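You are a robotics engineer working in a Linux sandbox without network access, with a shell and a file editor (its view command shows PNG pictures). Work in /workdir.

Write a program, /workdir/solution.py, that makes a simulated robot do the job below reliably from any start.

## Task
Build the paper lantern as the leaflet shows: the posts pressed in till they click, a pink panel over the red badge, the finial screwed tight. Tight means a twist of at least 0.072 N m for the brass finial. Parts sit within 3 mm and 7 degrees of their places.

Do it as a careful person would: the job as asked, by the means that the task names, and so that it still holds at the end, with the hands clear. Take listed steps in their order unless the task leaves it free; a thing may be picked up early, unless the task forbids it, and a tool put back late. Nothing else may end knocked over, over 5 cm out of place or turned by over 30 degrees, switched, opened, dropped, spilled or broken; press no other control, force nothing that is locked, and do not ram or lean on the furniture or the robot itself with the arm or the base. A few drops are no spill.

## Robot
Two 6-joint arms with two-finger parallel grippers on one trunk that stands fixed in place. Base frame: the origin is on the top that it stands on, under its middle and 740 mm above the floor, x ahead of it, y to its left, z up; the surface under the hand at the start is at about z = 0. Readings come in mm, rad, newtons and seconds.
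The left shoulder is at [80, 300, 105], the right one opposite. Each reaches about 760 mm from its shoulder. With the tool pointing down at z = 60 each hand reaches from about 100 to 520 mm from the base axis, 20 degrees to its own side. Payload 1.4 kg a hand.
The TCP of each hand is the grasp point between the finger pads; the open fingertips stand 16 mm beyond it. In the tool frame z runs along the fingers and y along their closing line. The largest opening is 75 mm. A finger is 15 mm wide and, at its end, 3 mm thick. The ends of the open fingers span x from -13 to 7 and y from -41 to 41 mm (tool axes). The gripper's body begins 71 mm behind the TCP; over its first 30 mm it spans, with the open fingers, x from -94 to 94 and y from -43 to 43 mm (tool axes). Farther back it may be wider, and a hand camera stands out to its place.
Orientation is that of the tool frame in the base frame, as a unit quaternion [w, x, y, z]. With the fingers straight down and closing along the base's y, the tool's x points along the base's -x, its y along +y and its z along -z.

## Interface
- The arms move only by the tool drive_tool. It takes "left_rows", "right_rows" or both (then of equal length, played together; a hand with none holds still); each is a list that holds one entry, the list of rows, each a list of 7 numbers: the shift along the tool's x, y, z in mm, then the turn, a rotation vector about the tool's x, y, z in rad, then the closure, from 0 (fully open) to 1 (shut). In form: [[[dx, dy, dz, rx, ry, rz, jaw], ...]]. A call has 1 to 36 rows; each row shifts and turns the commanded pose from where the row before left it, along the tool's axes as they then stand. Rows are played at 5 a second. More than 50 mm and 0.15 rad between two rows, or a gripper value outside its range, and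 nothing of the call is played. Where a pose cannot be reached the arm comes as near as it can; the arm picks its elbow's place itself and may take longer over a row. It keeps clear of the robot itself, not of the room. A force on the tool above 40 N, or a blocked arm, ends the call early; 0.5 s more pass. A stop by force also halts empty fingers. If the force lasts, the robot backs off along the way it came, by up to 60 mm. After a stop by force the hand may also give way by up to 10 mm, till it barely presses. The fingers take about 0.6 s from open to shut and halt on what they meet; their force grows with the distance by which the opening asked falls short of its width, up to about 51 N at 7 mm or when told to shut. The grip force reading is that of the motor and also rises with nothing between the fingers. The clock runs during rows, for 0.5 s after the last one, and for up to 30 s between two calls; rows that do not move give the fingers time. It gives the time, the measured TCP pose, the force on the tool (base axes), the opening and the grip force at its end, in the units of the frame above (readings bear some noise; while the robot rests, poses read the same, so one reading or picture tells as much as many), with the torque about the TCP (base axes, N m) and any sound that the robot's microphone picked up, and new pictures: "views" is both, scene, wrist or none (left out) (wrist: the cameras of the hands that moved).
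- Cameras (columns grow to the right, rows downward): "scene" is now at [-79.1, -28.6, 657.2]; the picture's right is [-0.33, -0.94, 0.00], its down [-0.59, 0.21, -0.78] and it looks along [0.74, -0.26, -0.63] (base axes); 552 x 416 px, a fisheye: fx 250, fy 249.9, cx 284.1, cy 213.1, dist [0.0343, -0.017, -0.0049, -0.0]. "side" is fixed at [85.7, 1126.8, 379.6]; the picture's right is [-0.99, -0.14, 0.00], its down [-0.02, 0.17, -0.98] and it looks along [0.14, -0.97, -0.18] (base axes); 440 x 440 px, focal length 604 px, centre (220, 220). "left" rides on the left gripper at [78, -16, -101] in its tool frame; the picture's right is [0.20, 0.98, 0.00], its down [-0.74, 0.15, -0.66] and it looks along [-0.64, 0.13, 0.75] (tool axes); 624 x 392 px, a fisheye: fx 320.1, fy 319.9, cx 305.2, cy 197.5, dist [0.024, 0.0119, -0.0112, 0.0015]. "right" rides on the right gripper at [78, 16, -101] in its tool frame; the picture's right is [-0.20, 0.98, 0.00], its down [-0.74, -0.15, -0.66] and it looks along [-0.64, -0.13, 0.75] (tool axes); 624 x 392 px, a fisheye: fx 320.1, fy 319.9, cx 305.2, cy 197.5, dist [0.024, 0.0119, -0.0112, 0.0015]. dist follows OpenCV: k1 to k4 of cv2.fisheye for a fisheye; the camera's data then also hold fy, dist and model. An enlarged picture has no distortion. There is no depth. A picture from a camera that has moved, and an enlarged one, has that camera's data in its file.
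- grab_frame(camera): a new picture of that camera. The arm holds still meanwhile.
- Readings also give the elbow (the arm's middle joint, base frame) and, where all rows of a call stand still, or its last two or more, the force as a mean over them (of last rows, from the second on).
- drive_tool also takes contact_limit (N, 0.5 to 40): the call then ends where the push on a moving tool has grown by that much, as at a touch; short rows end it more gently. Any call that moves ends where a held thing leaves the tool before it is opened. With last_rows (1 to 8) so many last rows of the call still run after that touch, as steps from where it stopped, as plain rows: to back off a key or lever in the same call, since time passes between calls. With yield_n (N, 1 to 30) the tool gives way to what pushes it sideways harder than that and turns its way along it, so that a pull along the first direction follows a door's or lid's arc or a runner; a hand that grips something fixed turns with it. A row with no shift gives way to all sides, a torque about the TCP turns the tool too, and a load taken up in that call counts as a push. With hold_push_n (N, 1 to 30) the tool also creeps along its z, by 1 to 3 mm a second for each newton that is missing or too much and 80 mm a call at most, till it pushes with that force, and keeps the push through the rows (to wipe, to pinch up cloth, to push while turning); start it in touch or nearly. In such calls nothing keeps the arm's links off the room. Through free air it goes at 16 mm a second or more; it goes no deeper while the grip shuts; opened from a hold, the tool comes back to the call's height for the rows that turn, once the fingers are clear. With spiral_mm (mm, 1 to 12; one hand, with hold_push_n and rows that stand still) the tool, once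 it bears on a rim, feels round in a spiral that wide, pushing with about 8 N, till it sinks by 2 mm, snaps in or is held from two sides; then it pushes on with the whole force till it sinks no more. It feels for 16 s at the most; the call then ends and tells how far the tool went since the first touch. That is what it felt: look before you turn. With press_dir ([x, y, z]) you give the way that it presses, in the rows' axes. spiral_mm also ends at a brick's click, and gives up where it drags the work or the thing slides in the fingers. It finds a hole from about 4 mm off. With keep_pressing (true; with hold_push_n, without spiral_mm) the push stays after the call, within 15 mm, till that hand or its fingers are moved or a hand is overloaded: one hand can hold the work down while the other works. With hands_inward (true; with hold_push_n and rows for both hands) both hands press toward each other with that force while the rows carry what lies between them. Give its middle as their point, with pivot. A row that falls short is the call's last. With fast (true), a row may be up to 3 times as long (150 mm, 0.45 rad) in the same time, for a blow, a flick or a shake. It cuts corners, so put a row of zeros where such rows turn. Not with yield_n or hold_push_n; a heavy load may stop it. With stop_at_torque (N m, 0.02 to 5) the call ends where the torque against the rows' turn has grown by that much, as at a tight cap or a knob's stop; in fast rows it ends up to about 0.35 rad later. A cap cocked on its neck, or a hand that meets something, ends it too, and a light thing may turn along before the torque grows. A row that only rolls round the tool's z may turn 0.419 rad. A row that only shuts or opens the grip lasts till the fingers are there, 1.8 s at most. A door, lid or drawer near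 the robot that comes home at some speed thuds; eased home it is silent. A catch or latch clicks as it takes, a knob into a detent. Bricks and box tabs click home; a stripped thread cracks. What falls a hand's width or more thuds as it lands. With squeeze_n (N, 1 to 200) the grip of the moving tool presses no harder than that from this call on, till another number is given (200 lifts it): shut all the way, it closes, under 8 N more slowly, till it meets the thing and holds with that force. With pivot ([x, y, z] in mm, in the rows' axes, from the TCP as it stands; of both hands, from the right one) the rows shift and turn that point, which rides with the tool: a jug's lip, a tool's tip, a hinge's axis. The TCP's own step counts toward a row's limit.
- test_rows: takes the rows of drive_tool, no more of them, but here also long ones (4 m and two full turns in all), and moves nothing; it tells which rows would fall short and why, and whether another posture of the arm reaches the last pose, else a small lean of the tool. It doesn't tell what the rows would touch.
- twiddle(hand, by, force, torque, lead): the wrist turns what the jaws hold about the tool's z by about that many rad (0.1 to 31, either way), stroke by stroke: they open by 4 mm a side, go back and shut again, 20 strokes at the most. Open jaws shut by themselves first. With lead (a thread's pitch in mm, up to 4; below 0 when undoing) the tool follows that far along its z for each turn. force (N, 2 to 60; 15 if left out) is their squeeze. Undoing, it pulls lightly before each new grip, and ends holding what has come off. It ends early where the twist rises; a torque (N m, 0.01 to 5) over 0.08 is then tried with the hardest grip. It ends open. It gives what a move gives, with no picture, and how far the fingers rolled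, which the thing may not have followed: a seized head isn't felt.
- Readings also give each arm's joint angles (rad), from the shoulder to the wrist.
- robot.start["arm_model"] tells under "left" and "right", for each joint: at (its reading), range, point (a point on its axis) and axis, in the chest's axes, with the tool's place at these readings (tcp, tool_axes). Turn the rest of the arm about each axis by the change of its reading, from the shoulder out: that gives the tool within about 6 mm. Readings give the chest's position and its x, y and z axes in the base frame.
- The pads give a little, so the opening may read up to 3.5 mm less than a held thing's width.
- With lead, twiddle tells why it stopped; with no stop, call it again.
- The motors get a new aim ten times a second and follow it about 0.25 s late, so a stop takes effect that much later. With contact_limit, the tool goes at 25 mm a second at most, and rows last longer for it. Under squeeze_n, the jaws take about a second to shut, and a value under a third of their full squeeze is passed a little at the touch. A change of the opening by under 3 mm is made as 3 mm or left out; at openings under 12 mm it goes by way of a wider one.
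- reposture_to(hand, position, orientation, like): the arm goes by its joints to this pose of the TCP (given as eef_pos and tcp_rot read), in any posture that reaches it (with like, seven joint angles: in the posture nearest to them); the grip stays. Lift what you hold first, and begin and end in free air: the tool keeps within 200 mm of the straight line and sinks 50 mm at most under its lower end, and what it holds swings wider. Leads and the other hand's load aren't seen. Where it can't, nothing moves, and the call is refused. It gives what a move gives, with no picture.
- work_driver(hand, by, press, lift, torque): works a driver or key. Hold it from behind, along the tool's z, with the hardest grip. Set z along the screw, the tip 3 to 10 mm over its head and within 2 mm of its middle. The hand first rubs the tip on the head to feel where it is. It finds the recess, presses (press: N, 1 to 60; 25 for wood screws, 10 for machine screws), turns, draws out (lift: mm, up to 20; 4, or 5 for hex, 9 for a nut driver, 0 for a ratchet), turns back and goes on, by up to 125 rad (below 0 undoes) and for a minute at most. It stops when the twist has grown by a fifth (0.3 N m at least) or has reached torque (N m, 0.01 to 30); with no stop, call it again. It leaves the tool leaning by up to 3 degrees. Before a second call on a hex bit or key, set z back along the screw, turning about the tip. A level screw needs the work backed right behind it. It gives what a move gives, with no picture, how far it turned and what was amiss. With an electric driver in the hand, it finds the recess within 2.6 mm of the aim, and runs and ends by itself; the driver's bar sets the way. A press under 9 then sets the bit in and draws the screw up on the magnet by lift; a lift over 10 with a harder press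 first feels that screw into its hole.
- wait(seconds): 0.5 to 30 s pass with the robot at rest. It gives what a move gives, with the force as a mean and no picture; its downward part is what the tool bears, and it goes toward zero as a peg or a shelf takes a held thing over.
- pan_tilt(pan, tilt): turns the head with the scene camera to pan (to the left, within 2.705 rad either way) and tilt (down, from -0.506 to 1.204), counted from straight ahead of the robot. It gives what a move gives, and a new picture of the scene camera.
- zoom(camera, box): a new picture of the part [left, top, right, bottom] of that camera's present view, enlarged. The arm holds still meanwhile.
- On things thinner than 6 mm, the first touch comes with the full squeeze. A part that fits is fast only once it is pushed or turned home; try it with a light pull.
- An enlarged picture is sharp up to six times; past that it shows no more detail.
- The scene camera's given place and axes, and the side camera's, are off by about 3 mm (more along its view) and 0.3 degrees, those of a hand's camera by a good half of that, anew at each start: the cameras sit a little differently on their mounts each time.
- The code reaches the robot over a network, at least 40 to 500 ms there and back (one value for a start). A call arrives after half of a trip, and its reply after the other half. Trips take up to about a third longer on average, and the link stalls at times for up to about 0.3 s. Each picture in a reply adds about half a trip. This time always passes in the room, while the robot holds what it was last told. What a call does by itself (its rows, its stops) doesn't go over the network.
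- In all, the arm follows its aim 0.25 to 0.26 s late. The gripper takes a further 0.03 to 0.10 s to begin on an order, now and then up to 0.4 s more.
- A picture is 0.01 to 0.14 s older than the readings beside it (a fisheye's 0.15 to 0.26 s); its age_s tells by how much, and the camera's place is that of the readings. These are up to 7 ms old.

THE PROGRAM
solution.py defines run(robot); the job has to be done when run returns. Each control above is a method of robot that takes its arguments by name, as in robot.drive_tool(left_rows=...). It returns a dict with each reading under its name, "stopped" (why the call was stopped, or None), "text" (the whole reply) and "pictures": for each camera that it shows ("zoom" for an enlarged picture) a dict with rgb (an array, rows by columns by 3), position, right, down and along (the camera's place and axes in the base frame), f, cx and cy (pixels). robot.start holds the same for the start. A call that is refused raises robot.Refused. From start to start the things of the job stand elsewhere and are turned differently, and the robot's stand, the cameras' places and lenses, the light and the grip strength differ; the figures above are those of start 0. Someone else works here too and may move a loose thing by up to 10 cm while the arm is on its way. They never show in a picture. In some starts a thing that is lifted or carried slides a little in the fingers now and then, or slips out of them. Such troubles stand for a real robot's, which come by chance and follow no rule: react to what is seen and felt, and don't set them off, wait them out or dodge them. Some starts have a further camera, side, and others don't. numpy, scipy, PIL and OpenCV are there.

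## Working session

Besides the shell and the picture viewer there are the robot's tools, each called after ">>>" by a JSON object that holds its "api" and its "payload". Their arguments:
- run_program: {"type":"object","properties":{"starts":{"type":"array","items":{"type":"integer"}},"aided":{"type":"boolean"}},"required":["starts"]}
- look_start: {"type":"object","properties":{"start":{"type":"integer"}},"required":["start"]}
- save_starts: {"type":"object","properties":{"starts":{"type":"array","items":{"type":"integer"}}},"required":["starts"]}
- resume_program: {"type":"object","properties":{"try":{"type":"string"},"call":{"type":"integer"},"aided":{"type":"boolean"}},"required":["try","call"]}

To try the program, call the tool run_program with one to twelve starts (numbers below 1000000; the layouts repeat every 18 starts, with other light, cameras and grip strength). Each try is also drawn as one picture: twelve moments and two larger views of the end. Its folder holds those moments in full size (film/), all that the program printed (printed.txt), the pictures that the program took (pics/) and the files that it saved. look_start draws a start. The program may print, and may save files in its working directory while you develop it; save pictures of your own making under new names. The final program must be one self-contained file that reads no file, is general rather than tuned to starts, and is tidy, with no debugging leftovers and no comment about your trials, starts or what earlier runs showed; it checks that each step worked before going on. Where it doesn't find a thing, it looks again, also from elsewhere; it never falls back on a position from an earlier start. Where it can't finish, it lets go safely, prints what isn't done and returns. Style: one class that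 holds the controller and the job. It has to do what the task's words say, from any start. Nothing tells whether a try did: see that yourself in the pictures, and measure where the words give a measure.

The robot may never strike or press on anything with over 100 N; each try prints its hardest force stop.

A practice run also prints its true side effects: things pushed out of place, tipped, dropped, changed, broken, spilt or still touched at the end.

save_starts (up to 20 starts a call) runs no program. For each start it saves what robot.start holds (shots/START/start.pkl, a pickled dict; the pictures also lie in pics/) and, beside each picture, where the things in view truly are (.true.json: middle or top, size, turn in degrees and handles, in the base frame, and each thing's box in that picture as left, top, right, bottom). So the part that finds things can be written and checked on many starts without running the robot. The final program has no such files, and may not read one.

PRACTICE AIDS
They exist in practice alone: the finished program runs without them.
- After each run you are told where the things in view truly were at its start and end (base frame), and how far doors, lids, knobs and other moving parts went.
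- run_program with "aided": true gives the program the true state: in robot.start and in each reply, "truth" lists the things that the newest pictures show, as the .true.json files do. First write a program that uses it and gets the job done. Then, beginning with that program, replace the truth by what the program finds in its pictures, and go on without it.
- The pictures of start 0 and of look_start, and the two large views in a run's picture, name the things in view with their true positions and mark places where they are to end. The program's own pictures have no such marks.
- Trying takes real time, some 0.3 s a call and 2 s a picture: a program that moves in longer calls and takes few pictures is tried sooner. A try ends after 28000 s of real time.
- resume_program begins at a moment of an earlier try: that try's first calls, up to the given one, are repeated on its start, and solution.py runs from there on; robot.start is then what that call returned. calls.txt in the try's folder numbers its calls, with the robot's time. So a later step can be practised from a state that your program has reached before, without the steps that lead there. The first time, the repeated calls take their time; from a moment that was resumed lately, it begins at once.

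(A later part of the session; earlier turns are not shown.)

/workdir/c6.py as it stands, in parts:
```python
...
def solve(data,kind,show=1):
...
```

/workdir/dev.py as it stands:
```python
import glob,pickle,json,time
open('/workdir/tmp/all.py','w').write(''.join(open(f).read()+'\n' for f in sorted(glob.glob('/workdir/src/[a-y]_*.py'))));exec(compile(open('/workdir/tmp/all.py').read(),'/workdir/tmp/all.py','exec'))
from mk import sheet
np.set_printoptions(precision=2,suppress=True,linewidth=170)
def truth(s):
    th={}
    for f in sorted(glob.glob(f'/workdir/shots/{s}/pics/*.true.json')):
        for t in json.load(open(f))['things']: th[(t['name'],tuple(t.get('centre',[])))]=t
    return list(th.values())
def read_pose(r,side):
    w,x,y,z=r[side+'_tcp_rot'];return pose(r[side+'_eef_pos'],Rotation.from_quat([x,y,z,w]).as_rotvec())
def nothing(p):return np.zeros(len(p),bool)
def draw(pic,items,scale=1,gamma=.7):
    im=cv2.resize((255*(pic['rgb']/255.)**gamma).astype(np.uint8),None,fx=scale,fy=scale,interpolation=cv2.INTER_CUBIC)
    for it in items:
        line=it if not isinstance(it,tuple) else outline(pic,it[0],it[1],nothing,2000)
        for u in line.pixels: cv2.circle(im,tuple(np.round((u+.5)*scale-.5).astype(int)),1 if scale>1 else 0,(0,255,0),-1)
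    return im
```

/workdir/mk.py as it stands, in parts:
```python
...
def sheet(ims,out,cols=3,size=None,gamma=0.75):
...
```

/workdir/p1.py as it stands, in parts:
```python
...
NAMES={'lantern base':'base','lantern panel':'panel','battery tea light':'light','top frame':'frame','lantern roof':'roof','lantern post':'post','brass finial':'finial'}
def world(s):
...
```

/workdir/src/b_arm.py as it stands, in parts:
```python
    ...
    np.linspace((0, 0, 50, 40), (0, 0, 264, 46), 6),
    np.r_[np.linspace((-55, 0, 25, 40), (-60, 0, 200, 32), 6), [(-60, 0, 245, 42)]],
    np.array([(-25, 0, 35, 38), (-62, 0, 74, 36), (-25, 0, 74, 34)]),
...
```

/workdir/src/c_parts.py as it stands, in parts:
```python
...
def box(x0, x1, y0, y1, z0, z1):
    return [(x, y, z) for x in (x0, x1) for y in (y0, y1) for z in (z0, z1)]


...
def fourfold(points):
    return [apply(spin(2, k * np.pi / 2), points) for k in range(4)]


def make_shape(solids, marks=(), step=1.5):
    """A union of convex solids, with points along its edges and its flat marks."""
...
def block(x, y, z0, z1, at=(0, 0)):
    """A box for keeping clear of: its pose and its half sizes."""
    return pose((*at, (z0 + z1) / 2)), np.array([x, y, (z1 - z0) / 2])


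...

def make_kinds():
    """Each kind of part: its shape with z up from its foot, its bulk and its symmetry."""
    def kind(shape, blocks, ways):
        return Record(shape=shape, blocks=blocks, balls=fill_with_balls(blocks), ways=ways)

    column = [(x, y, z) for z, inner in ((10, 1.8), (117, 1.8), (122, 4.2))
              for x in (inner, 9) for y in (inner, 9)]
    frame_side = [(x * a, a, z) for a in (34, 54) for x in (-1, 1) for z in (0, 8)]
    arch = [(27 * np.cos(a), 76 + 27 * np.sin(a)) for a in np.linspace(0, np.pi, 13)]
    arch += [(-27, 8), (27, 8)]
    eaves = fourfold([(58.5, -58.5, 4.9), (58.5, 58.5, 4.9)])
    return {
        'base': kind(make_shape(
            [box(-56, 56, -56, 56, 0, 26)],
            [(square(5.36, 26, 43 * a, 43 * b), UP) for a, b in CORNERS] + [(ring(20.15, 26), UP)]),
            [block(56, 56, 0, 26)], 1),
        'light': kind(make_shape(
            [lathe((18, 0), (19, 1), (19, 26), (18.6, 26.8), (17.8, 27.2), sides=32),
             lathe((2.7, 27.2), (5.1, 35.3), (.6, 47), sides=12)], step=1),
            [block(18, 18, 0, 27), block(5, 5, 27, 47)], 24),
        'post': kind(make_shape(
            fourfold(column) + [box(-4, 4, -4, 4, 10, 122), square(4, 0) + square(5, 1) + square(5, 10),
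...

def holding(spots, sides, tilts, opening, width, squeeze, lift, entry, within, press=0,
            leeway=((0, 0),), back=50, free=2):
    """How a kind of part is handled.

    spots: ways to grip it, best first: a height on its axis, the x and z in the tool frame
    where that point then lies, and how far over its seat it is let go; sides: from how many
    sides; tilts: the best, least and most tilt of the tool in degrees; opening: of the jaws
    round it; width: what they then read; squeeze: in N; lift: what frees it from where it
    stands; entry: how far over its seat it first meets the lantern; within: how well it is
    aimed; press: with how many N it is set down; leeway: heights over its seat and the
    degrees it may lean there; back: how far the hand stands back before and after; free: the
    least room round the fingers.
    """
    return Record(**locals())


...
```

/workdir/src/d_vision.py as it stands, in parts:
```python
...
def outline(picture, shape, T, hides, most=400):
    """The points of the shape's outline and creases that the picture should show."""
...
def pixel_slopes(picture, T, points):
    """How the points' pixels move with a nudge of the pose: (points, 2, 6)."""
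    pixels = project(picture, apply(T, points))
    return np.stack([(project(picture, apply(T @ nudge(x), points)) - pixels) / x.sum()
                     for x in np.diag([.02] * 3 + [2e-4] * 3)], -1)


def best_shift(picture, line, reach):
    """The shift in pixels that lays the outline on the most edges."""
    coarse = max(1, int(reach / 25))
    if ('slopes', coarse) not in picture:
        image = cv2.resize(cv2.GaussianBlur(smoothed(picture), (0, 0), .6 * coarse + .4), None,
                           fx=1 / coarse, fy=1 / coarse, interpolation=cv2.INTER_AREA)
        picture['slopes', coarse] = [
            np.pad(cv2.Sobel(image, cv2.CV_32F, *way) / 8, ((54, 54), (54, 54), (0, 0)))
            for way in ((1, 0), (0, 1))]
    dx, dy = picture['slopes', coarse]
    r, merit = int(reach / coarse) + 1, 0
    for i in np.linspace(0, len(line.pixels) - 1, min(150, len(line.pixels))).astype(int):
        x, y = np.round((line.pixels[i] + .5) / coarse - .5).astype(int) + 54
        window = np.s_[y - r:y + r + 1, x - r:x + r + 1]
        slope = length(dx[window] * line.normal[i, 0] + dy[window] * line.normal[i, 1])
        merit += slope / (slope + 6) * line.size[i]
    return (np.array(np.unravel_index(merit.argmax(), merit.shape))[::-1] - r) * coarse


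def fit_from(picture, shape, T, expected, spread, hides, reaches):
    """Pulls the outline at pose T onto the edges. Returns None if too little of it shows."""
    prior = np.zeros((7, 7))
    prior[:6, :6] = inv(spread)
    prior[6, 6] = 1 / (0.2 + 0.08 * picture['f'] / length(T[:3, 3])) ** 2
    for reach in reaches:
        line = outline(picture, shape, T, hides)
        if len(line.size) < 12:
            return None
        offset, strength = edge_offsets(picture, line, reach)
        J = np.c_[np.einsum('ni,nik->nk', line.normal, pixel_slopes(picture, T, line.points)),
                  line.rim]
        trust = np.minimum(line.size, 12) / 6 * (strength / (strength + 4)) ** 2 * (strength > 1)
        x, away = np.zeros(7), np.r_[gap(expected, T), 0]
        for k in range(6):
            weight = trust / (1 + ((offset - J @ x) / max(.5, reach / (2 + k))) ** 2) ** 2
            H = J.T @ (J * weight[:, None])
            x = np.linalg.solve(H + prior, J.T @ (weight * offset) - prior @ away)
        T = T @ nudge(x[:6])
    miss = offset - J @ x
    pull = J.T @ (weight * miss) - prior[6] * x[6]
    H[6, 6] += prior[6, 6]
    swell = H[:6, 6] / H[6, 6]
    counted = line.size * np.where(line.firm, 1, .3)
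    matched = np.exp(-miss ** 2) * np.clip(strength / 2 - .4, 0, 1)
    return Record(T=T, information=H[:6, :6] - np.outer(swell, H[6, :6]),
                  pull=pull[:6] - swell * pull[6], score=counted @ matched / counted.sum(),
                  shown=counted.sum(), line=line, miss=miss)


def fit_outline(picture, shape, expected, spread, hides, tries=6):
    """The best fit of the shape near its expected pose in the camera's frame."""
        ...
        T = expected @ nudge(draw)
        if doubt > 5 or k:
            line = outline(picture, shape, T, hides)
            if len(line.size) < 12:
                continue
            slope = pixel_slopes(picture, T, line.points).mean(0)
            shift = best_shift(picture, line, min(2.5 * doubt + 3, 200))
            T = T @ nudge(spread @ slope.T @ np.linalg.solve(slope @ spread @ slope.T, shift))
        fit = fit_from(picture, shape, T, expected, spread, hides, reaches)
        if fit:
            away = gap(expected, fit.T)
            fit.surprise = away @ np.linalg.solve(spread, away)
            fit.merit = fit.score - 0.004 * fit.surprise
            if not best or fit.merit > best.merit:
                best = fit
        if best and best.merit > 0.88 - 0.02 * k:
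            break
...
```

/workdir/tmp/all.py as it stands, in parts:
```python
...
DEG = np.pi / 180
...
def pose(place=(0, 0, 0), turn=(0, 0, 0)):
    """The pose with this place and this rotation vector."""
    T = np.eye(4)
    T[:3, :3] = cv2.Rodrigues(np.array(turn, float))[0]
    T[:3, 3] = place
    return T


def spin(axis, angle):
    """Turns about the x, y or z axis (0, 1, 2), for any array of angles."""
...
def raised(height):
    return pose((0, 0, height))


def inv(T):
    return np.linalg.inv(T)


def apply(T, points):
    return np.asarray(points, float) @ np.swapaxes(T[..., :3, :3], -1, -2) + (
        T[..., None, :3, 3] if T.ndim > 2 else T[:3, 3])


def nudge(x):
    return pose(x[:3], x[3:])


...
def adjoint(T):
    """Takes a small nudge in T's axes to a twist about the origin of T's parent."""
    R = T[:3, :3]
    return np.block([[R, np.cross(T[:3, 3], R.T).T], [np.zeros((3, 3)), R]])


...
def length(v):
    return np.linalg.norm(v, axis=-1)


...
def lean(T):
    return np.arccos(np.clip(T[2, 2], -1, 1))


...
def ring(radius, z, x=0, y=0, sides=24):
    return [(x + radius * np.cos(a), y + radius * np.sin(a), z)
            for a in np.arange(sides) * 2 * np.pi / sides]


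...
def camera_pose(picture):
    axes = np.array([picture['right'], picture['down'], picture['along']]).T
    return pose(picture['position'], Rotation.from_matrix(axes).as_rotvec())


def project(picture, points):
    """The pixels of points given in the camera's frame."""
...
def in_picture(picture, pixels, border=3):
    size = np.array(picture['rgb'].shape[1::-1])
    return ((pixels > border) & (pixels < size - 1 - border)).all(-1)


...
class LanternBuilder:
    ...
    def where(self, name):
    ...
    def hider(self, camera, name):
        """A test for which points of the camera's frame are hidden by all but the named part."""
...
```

View /workdir/tmp/a.png

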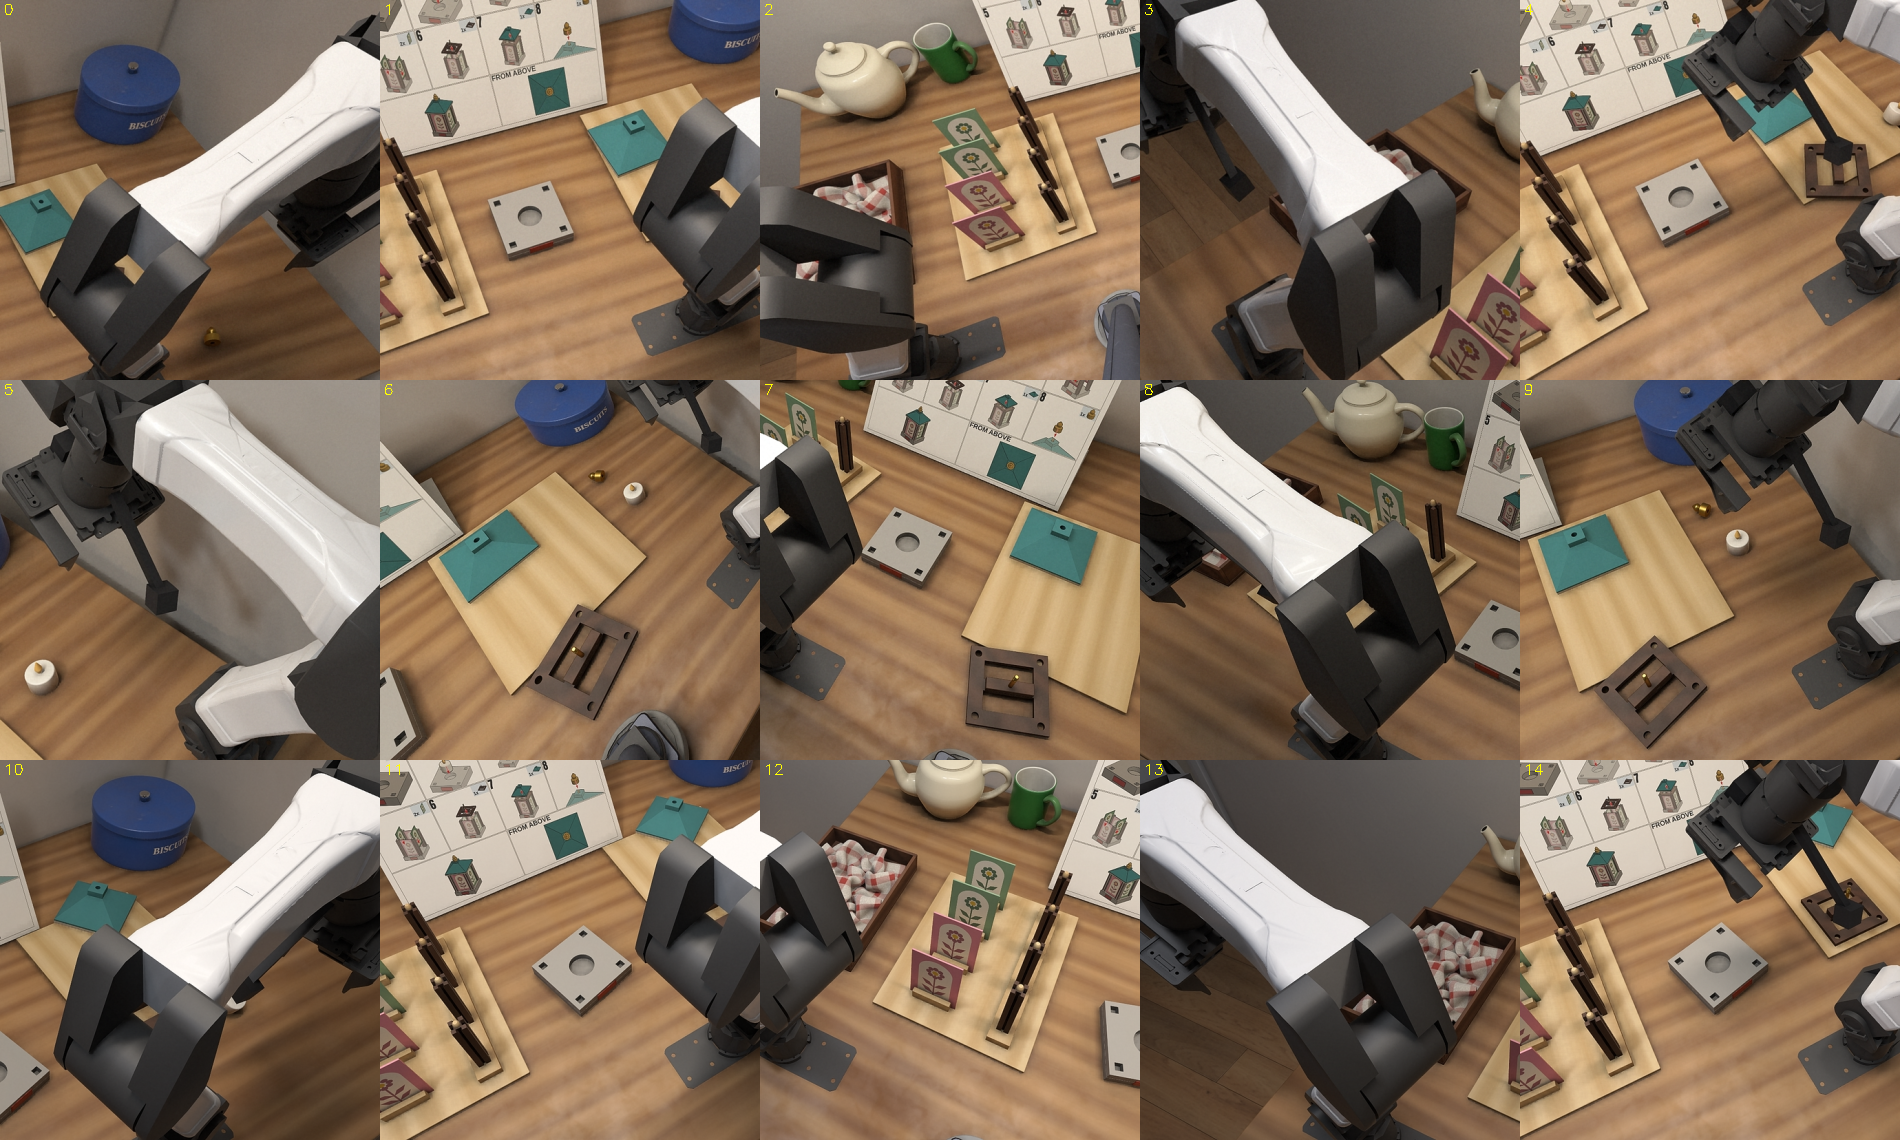

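```bash
cd /workdir; export OMP_NUM_THREADS=1; cat > t11.py <<'EOF'
exec(open('p1.py').read().split("if __name__")[0])
import collections
S=collections.defaultdict(list);ims=[]
for s in (18,19,21,22,23,24,26,27,28,33):
    b=world(s%18)
    for t in truth(s%18):
        if t['name']=='brass finial':b.parts['finial'].local=pose(t['centre'])@raised(-12)
    for p,arms in pickle.load(open(f'runs/011_start{s}/tiles.pkl','rb')):
        b.head=camera_pose(p)
        for side,(q,w) in arms.items():b.arms[side].q=q
        L=np.log(cv2.GaussianBlur(p['rgb'].astype(np.float32),(0,0),1)+4);C=inv(b.head)
        def samp(P,name):
            P=apply(C,P);u=project(p,P);ok=in_picture(p,u)&~b.hider('scene',name)(P);u=u[ok].round().astype(int);return L[u[:,1],u[:,0]]
        g=np.array([(x,y,0) for x in range(100,500,15) for y in range(b.right_bound.__int__(),700,15)]);tb=samp(g,'');
        if len(tb)<50:continue
        ref=np.median(tb,0);S['ref'].append([[ref.mean(),ref[1]-ref[0],ref[2]-ref[1]]])
        f=lambda v:np.c_[(v-ref).mean(1),(v-ref)[:,1]-(v-ref)[:,0],(v-ref)[:,2]-(v-ref)[:,1]]
        S['table'].append(f(tb));r=np.random.default_rng(0)
        for n,part in b.parts.items():
            P={'base':ring(38,26),'light':ring(11,27),'frame':ring(44,8)[::3][::2]+[(0,44,8),(0,-44,8)],'roof':ring(30,28),'finial':ring(4,12),'post':[(0,0,z) for z in range(40,110,8)],'panel':[(x,0,z) for x in(-32,32) for z in range(60,108,8)]}[part.kind]
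            k=n if part.kind!='panel' else 'pink' if n[-1] in '12' else 'green'
            v=samp(apply(part.local,P),n)
            if len(v):S[k.split()[0]].append(f(v))
for k,v in S.items():
    v=np.concatenate(v);print('%-7s'%k,len(v),*[np.percentile(v[:,i],[3,15,50,85,97]) for i in range(3)])
EOF
python t11.py
```

```text
ref     60 [4.31 4.48 4.68 4.89 4.91] [-0.33 -0.31 -0.28 -0.24 -0.15] [-0.4  -0.38 -0.35 -0.3  -0.15]
table   30674 [-0.64 -0.22 -0.    0.25  0.41] [-0.11 -0.04  0.    0.1   0.19] [-0.1  -0.05 -0.01  0.05  0.25]
base    624 [0.01 0.27 0.3  0.41 0.54] [0.19 0.2  0.21 0.24 0.26] [0.23 0.25 0.27 0.28 0.3 ]
roof    567 [-0.6  -0.27 -0.13 -0.02  0.09] [0.43 0.75 0.79 0.81 0.83] [0.28 0.3  0.31 0.34 0.35]
light   467 [-0.18  0.17  0.54  0.71  0.82] [0.03 0.1  0.22 0.25 0.26] [-0.19  0.1   0.25  0.29  0.3 ]
pink    284 [-0.51 -0.47 -0.38 -0.27  0.09] [-0.36 -0.31 -0.28 -0.25 -0.19] [0.12 0.28 0.33 0.37 0.39]
post    678 [-2.72 -2.44 -1.92 -1.12 -0.11] [-0.34 -0.27 -0.16 -0.1   0.24] [-0.1  -0.04  0.03  0.09  0.3 ]
green   336 [-0.47 -0.43 -0.36 -0.25  0.09] [0.05 0.29 0.38 0.42 0.44] [-0.04 -0.01  0.03  0.06  0.21]
frame   106 [-1.59 -0.65 -0.41 -0.27 -0.21] [-0.14  0.    0.05  0.09  0.12] [-0.04  0.16  0.2   0.21  0.23]
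finial  431 [-1.46 -0.97 -0.53  0.06  0.42] [-0.26 -0.12 -0.02  0.08  0.16] [-1.03 -0.85 -0.57 -0.36 -0.08]
```

```bash
cd /workdir; export OMP_NUM_THREADS=1 OPENBLAS_NUM_THREADS=1; python - <<'EOF'
s=open('/workdir/src/c_parts.py').read()
s=s.replace("""    eaves = fourfold(""","""    kit = [box(-150, 150, -48, 192, 0, 8)]
    for x in RACK_PLACES:
        kit += [box(x - 9, x + 9, -9, 9, 22, 134), box(x + 1, x + 3, 74.5, 149.5, 26, 118)]
    eaves = fourfold(""")
s=s.replace("""    return {
        'base'""","""    return {
        'kit': kind(make_shape(kit, step=3), [block(150, 120, 0, 141, (0, 72))], 1),
        'base'""")
s=s.replace("def make_kinds():","RACK_PLACES = (-105, -35, 35, 105)\n\n\ndef make_kinds():")
s=s.replace('''def holding(''','''def looks(tints, spot, radius, steps, doubt, lying=False):
    """How a loose part is found.

    tints: the low and high ends of its colours; spot: where in its frame the middle of these
    lies; radius: how far they spread; steps: the angles to try; doubt: of its height and lean.
    """
    stance = pose((0, 0, 16), (0, np.pi / 2, 0)) if lying else pose((0, 0, doubt[0] + spot[2]))
    return Record(tints=np.array(tints), radius=radius, height=stance[2, 3],
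                  stances=spin(2, np.array(steps) * DEG) @ stance @ pose(-np.array(spot)),
                  doubt=np.array([5, 5, doubt[0] + .3, doubt[1], doubt[1], .08]))


GREY = [(-.3, .12, .15), (1.3, .36, .42)]
PINK = [(-1, -.6, .14), (.5, -.1, .6)]
GREEN = [(-1, .27, -.12), (.5, .58, .17)]
RED = [(-1.6, -1.4, -.2), (.6, -.2, .7)]
LOOKS = {
    'base': looks([GREY], (0, 0, 24), 50, range(0, 90, 6), (0, .003)),
    'kit': looks([PINK, GREEN], (0, 112, 80), 70, range(0, 360, 4), (0, .003)),
    'light': looks([GREY], (0, 0, 20), 17, [0], (4, .15)),
    'frame': looks([[(-1.8, -.2, .1), (-.15, .16, .34)]], (0, 0, 8), 50, range(0, 180, 6), (4, .04)),
    'roof': looks([[(-1.2, .58, .15), (.7, 1.2, .55)]], (0, 0, 20), 50, range(0, 90, 6), (4, .03)),
    'finial': looks([[(-2, -.35, -1.6), (1, .3, -.26)]], (0, 0, 11), 12, range(0, 360, 15), (4, .08),
                    lying=True),
}


def holding(''')
open('/workdir/src/c_parts.py','w').write(s)
s=open('/workdir/src/d_vision.py').read()
s=s.replace('''lays the outline on the most edges."""''','''lays the outline on the most edges, and how well it then lies."""''')
s=s.replace("merit += slope / (slope + 6) * line.size[i]","merit += slope / (slope + 6) * line.size[i]\n        total += line.size[i]").replace("r, merit = int(reach / coarse) + 1, 0","r, merit, total = int(reach / coarse) + 1, 0, 0")
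s=s.replace("    return (np.array(np.unravel_index(merit.argmax(), merit.shape))[::-1] - r) * coarse","    shift = np.array(np.unravel_index(merit.argmax(), merit.shape))[::-1] - r\n    return shift * coarse, merit.max() / total")
s=s.replace('''def fit_from(''','''def slide_onto_edges(picture, shape, T, spread, hides, reach):
    """Moves a pose within its spread so that its outline shifts onto the most edges."""
    line = outline(picture, shape, T, hides)
    if len(line.size) < 12:
        return T, 0
    slope = pixel_slopes(picture, T, line.points).mean(0)
    shift, merit = best_shift(picture, line, min(reach, 200))
    return T @ nudge(spread @ slope.T @ np.linalg.solve(slope @ spread @ slope.T, shift)), merit


def fit_from(''')
a=s.index("            line = outline(picture, shape, T, hides)\n            if len(line.size) < 12:\n                continue");b=s.index("        fit = fit_from(picture, shape, T, expected")
s=s[:a]+"            T = slide_onto_edges(picture, shape, T, spread, hides, 2.5 * doubt + 3)[0]\n"+s[b:]
s+='''

def tinted(picture, points, tints):
    """Which points of the camera's frame show one of these tints.

    A tint is the log of brightness, green over red and blue over green, less those of the wood.
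    """
    if 'tints' not in picture:
        logs = np.log(cv2.GaussianBlur(picture['rgb'].astype(np.float32), (0, 0), 1) + 4)
        image = logs @ np.array([[1 / 3, -1, 0], [1 / 3, 1, -1], [1 / 3, 0, 1]])
        samples, wood = image[::4, ::4].reshape(-1, 3), np.array([4.7, -.28, -.35])
        for _ in range(3):
            near = samples[(abs(samples - wood) < [1, .16, .16]).all(1)]
            wood = np.median(near, 0) if len(near) > 200 else wood
        picture['tints'] = image - wood
    pixels = project(picture, points)
    shown = in_picture(picture, pixels) & (points[..., 2] > 0)
    x, y = np.moveaxis(np.round(pixels * shown[..., None]).astype(int), -1, 0)
    tint = picture['tints'][y, x]
    return shown & np.any([((tint > low) & (tint < high)).all(-1) for low, high in tints], 0)
'''
open('/workdir/src/d_vision.py','w').write(s)
s=open('/workdir/src/f_see.py').read()
s+='''
    def patches(self, picture, look, hides):
        """The places on the table where a patch of a part's colour and size shows, best first."""
        step = 3
        grid = np.stack(np.meshgrid(np.arange(0, 560., step), np.arange(-800, 750., step),
                                    look.height), -1)[:, :, 0]
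        points = apply(inv(self.where(picture['node'])), grid)
        mask = tinted(picture, points, look.tints)
        mask[mask] = ~hides(points[mask])
        near, wide = (cv2.GaussianBlur(mask.astype(np.float32), (0, 0), look.radius * k / step)
                      for k in (.6, 1.4))
        merit = (near - .8 * wide) * (grid[..., 0] < 520)
        peaks = (merit == cv2.dilate(merit, np.ones((9, 9)))) & (merit > .07)
        return grid[peaks][np.argsort(-merit[peaks])] * [1, 1, 0]

    def guesses(self, picture, name, kind):
        """World poses at which the picture may show a loose part."""
        look, shape = LOOKS[kind], self.kinds[kind].shape
        C, hides = self.where(picture['node']), self.hider(picture['node'], name)
        for place in self.patches(picture, look, hides)[:3]:
            poses = inv(C) @ pose(place) @ look.stances
            reach = picture['f'] * (6 + .6 * look.radius) / length(poses[0, :3, 3])
            tried = []
            for T, stance in zip(poses, look.stances):
                axes = adjoint(inv(stance) @ pose(stance[:3, 3]))
                spread = axes @ np.diag(look.doubt ** 2) @ axes.T
                level = axes @ np.diag([1, 1, 0, 0, 0, 0]) @ axes.T
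                tried.append((*slide_onto_edges(picture, shape, T, level, hides, reach), spread))
            fits = [fit_outline(picture, shape, T, spread, hides, 1 if len(poses) > 1 else 6)
                    for T, _, spread in sorted(tried, key=lambda trial: -trial[1])[:3]]
            fit = max(filter(None, fits), key=lambda fit: fit.merit, default=None)
            if fit and fit.score > .45:
                yield C @ fit.T, fit
'''
open('/workdir/src/f_see.py','w').write(s)
EOF
cat > t12.py <<'EOF'
exec(open('p1.py').read().split("if __name__")[0])
ims=[]
for s in map(int,sys.argv[1:]):
    b=LanternBuilder(Record(start=pickle.load(open(f'shots/{s%18}/start.pkl','rb'))));th=truth(s%18)
    for i,(p,arms) in enumerate(pickle.load(open(f'runs/011_start{s}/tiles.pkl','rb'))):
        b.head=camera_pose(p)
        for side,(q,w) in arms.items():b.arms[side].q=q
        o='';t0=time.time();L=[]
        for k in LOOKS:
            for T,f in b.guesses(p,k,k):
                c=np.array([t['centre'] for t in th if NAMES.get(t['name'])==(k if k!='kit' else 'post')]).mean(0)
                m=apply(T,b.kinds[k].shape.middle if k!='kit' else (0,0,77));e=length(m-c)
                o+=' %s%s %.2f/%d e%.0f;'%('*' if e<15 else '',k,f.score,f.shown,e);L.append(f.line)
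        print(s,i,'%.1fs'%(time.time()-t0),o);ims.append(draw(p,L))
EOF
python t12.py 18 19 21 22 23 > tmp/o1 & python t12.py 24 26 27 28 33 > tmp/o2; wait; cat tmp/o1 tmp/o2
```

```text
18 0 2.1s  *base 0.99/270 e2; *roof 0.78/344 e7;
18 1 5.2s  *base 0.89/673 e2; base 0.51/616 e329; kit 0.55/2536 e68; *roof 0.78/227 e8; roof 0.51/540 e275; finial 0.45/107 e817; finial 0.47/176 e816; finial 0.46/191 e807;
18 2 8.8s  *base 0.85/584 e3; base 0.49/586 e318; kit 0.62/2360 e71; *kit 0.90/2606 e3; finial 0.52/90 e827; finial 0.55/115 e803; finial 0.56/93 e811;
18 3 1.5s  base 0.55/546 e506; light 0.46/155 e721;
18 4 6.6s  *base 0.89/709 e2; base 0.48/584 e325; kit 0.53/1468 e113; *frame 0.85/312 e4; *roof 0.77/438 e8;
18 5 1.6s  *frame 0.89/347 e4; *roof 0.75/488 e7;
19 0 1.5s  *roof 0.67/692 e4; *finial 0.76/127 e8;
19 1 2.5s  *base 0.82/660 e1; *roof 0.69/790 e4; roof 0.55/631 e208;
19 2 4.5s  *base 0.86/311 e1; kit 0.54/2252 e70; light 0.50/154 e932; finial 0.52/88 e770; finial 0.55/88 e774; finial 0.49/100 e814;
19 3 4.1s  base 0.47/370 e516; kit 0.66/667 e72; frame 0.58/388 e856;
19 4 2.6s  *base 0.83/689 e2; *light 0.62/75 e4; *frame 0.90/370 e4; *roof 0.61/313 e7; roof 0.58/468 e217;
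19 5 1.8s  *light 0.61/156 e4; *frame 0.88/422 e5; *roof 0.67/354 e6;
21 0 2.1s  *light 0.87/196 e10;
21 1 3.0s  *light 0.84/126 e10; *frame 0.74/1245 e9; *frame 0.74/1244 e9; roof 0.80/869 e20; *finial 0.67/91 e11;
21 2 5.8s  *base 0.89/606 e8; *frame 0.77/1166 e8; *roof 0.83/794 e10; roof 0.54/621 e183; finial 0.47/123 e330; finial 0.53/83 e613;
21 3 3.9s  *base 0.91/400 e9; kit 0.46/1413 e71; finial 0.49/92 e612;
21 4 2.6s  *light 0.89/147 e10; *frame 0.75/1166 e10; *roof 0.88/807 e12; *finial 0.73/104 e10;
21 5 1.4s  *light 0.86/116 e10;
22 0 1.6s  *base 0.88/474 e3; *roof 0.59/522 e8;
22 1 8.0s  *base 0.89/670 e3; *kit 0.83/2332 e3; *kit 0.83/2332 e3; *roof 0.60/500 e9; finial 0.67/56 e713; finial 0.51/106 e696; finial 0.51/106 e696;
22 2 5.9s  *base 0.88/346 e2; kit 0.59/2321 e72; finial 0.53/109 e696; finial 0.49/91 e705;
22 3 1.1s  base 0.45/592 e535; light 0.45/145 e991;
22 4 5.7s  *base 0.87/721 e3; *kit 0.81/1915 e4; frame 0.49/345 e46; *frame 0.57/337 e4; finial 0.59/82 e129;
22 5 1.7s  *frame 0.73/574 e6; *finial 0.87/116 e7; finial 0.56/103 e125;
23 0 1.9s 
23 1 2.5s  *light 0.52/124 e10; *frame 0.81/1208 e5; *roof 0.83/1151 e11; *finial 0.64/83 e5;
23 2 6.0s  *base 0.79/535 e5; kit 0.49/837 e243; *frame 0.85/1148 e5; *roof 0.82/837 e9; roof 0.58/653 e243; *finial 0.55/60 e5; finial 0.51/82 e690;
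23 3 4.6s  *base 0.84/443 e5;
23 4 2.8s  *light 0.53/139 e8; *frame 0.81/1141 e5; *roof 0.82/1077 e10; *finial 0.63/89 e5; finial 0.48/119 e316;
23 5 1.5s 
24 0 1.9s  *roof 0.81/729 e7;
24 1 5.7s  *base 0.91/701 e3; *roof 0.75/641 e7; roof 0.51/750 e254;
24 2 8.4s  base 0.52/582 e325; kit 0.60/2372 e70; *kit 0.88/2533 e4; frame 0.47/1016 e565; finial 0.51/105 e738; finial 0.45/91 e738; finial 0.55/95 e711;
24 3 1.9s  base 0.49/556 e524; light 0.49/146 e886; light 0.49/153 e877; frame 0.49/86 e1206;
24 4 5.7s  *base 0.90/724 e3; base 0.51/580 e329; *frame 0.92/379 e5; *roof 0.79/255 e8;
24 5 2.5s  *base 0.74/233 e4; *frame 0.92/420 e5; *roof 0.78/284 e8; *finial 0.51/116 e8;
26 0 2.2s  *light 0.81/193 e12;
26 1 2.9s  *light 0.84/122 e12; *frame 0.69/1222 e6; *roof 0.72/733 e8; roof 0.59/607 e229; *finial 0.86/105 e6;
26 2 6.1s  *base 0.80/547 e7; kit 0.47/745 e225; *frame 0.69/1167 e6; *roof 0.89/551 e7; roof 0.60/617 e268;
26 3 4.8s  *base 0.72/388 e7; finial 0.55/87 e750;
26 4 2.9s  *light 0.80/146 e10; *frame 0.71/1167 e6; *roof 0.88/743 e6; *finial 0.88/115 e5;
26 5 1.5s  *light 0.85/161 e9;
27 0 2.4s  *finial 0.72/153 e4;
27 1 3.5s  base 0.47/617 e339; *light 0.82/131 e8; *frame 0.89/1084 e8; *roof 0.71/857 e10; roof 0.51/938 e123; *finial 0.74/98 e4; finial 0.51/112 e235;
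27 2 6.6s  *base 0.85/546 e4; base 0.50/552 e332; *frame 0.92/992 e7; *frame 0.92/992 e7; *roof 0.71/782 e8; roof 0.57/618 e181; finial 0.48/105 e236; finial 0.61/80 e831; finial 0.51/78 e832;
27 3 4.3s  *base 0.79/436 e4; finial 0.57/89 e830; finial 0.48/87 e833;
27 4 4.0s  *light 0.86/146 e6; *frame 0.90/1021 e7; *frame 0.90/1021 e7; *roof 0.84/800 e7; *finial 0.78/113 e5; finial 0.48/106 e216;
27 5 1.7s  *finial 0.70/73 e4;
28 0 1.9s  light 0.50/26 e344; *roof 0.54/759 e6;
28 1 2.7s  *base 0.89/721 e3; base 0.46/338 e346; *roof 0.57/630 e5; roof 0.54/574 e191;
28 2 5.6s  *base 0.91/751 e5; kit 0.61/2291 e69; light 0.53/108 e903; frame 0.54/440 e791; finial 0.48/86 e805; finial 0.57/88 e786;
28 3 4.5s  base 0.63/354 e502; kit 0.55/851 e71; light 0.49/118 e904; finial 0.55/121 e769;
28 4 3.2s  *base 0.90/716 e2; *light 0.72/135 e3; *frame 0.81/582 e4; roof 0.48/279 e26; finial 0.53/101 e171;
28 5 1.8s  *light 0.69/148 e4; *frame 0.81/643 e3; roof 0.57/297 e22; *finial 0.55/102 e11;
33 0 1.5s  *roof 0.73/463 e3; *finial 0.71/89 e5;
33 1 2.1s  *base 0.91/720 e1; *roof 0.75/478 e4; roof 0.55/622 e259; *finial 0.70/92 e4;
33 2 4.5s  *base 0.93/463 e1; kit 0.57/2327 e71; light 0.46/153 e896; finial 0.49/99 e725; finial 0.56/88 e719; finial 0.56/88 e719;
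33 3 5.9s  kit 0.59/844 e72; finial 0.48/150 e715; finial 0.50/133 e739;
33 4 3.0s  *base 0.90/741 e1; *frame 0.75/435 e2; *roof 0.60/418 e6; roof 0.60/464 e271; finial 0.70/77 e21; finial 0.72/55 e288;
33 5 2.0s  *light 0.46/170 e1; *frame 0.79/492 e2; *roof 0.82/490 e4; finial 0.65/88 e21; finial 0.54/61 e281;
```

```bash
cd /workdir; export OMP_NUM_THREADS=1 OPENBLAS_NUM_THREADS=1; cat > t13.py <<'EOF'
exec(open('p1.py').read().split("if __name__")[0])
ims=[]
for s,i,k in [(28,0,'roof'),(22,1,'roof'),(33,5,'light'),(23,1,'light'),(24,5,'finial'),(28,5,'finial'),(33,5,'finial'),(22,4,'frame')]:
    b=LanternBuilder(Record(start=pickle.load(open(f'shots/{s%18}/start.pkl','rb'))))
    p,arms=pickle.load(open(f'runs/011_start{s}/tiles.pkl','rb'))[i];b.head=camera_pose(p)
    for side,(q,w) in arms.items():b.arms[side].q=q
    for T,f in b.guesses(p,k,k):
        im=draw(p,[f.line],5);c=(f.line.pixels.mean(0)*5).astype(int);h=400 if k in('roof','frame') else 170
        im=np.pad(im,((h,h),(h,h),(0,0)))[c[1]:c[1]+2*h,c[0]:c[0]+2*h];ims.append(im);break
sheet(ims,'tmp/a.png',4,size=400,gamma=1)
EOF
python t13.py
```

```text
(no output)
```

View /workdir/tmp/a.png

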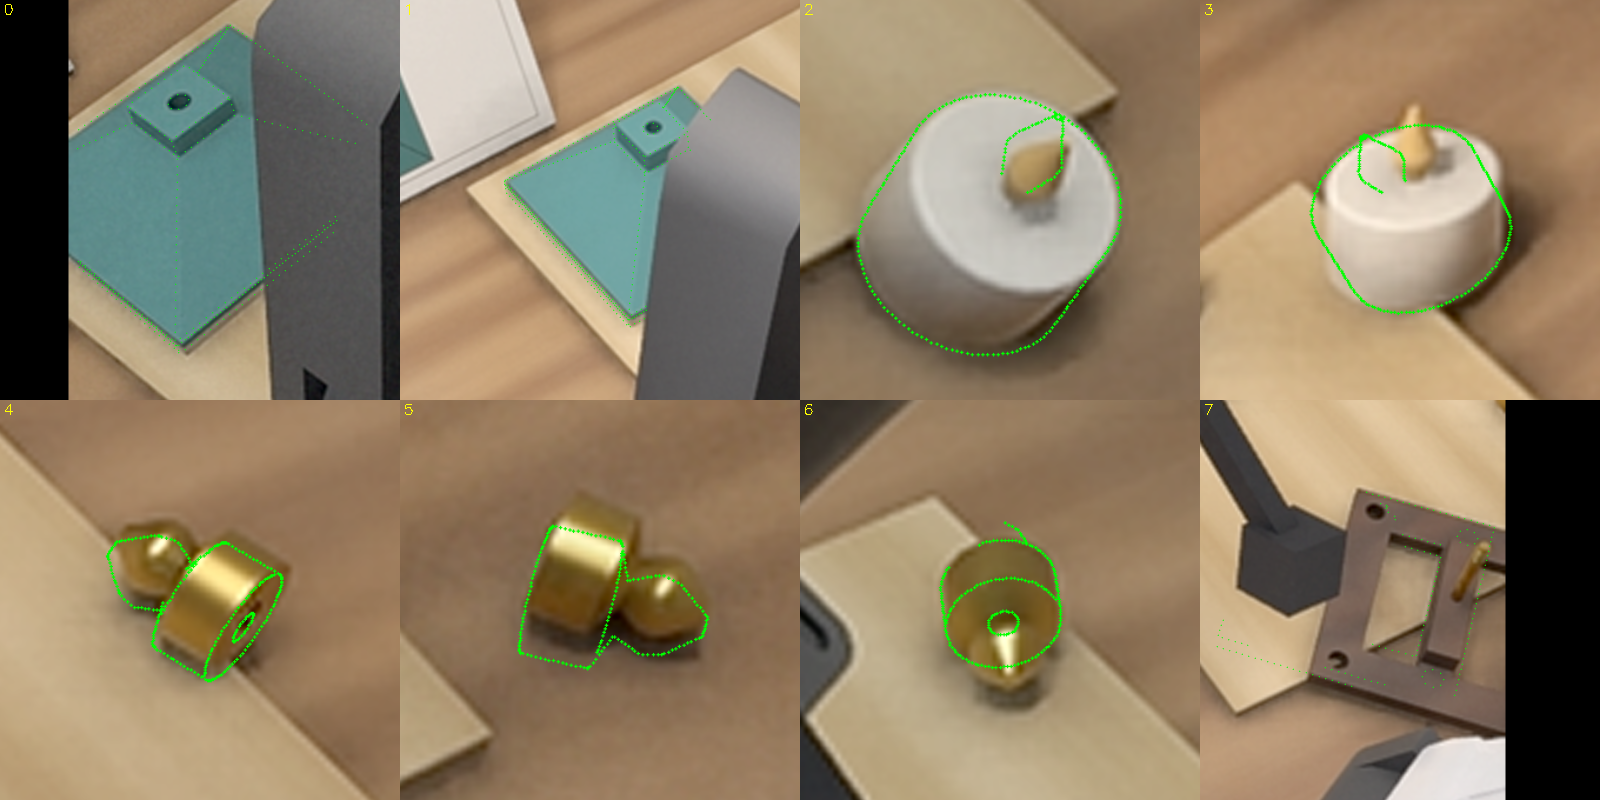

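```bash
cd /workdir; export OMP_NUM_THREADS=1 OPENBLAS_NUM_THREADS=1; python - <<'EOF'
s=open('/workdir/src/b_arm.py').read()
s=s.replace("np.r_[np.linspace((-55, 0, 25, 40), (-60, 0, 200, 32), 6), [(-60, 0, 245, 42)]],","np.r_[np.linspace((-55, 0, 25, 50), (-60, 0, 200, 36), 6), [(-60, 0, 245, 44)],\n          [(x, y, 0, 42) for x in (0, -45) for y in (-22, 22)]],")
open('/workdir/src/b_arm.py','w').write(s)
EOF
cat > t14.py <<'EOF'
exec(open('p1.py').read().split("if __name__")[0])
ims=[]
for s,i in [(28,0),(22,1),(24,2),(21,3),(21,0),(24,4)]:
    b=LanternBuilder(Record(start=pickle.load(open(f'shots/{s%18}/start.pkl','rb'))))
    p,arms=pickle.load(open(f'runs/011_start{s}/tiles.pkl','rb'))[i];b.head=camera_pose(p)
    for side,(q,w) in arms.items():b.arms[side].q=q
    u=np.stack(np.meshgrid(np.arange(0,552,2),np.arange(0,552,2)),-1).reshape(-1,2);P=np.c_[(u-[p['cx'],p['cy']])/p['f'],np.ones(len(u))]*900
    h=b.hider('scene','')(P).reshape(276,276).astype(np.uint8);im=draw(p,[]);h=cv2.resize(h,(552,552),interpolation=0);im[cv2.morphologyEx(h,cv2.MORPH_GRADIENT,np.ones((2,2)))>0]=(0,255,0);ims.append(im)
sheet(ims,'tmp/a.png',3,size=460,gamma=1)
EOF
python t14.py
```

```text
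(no output)
```

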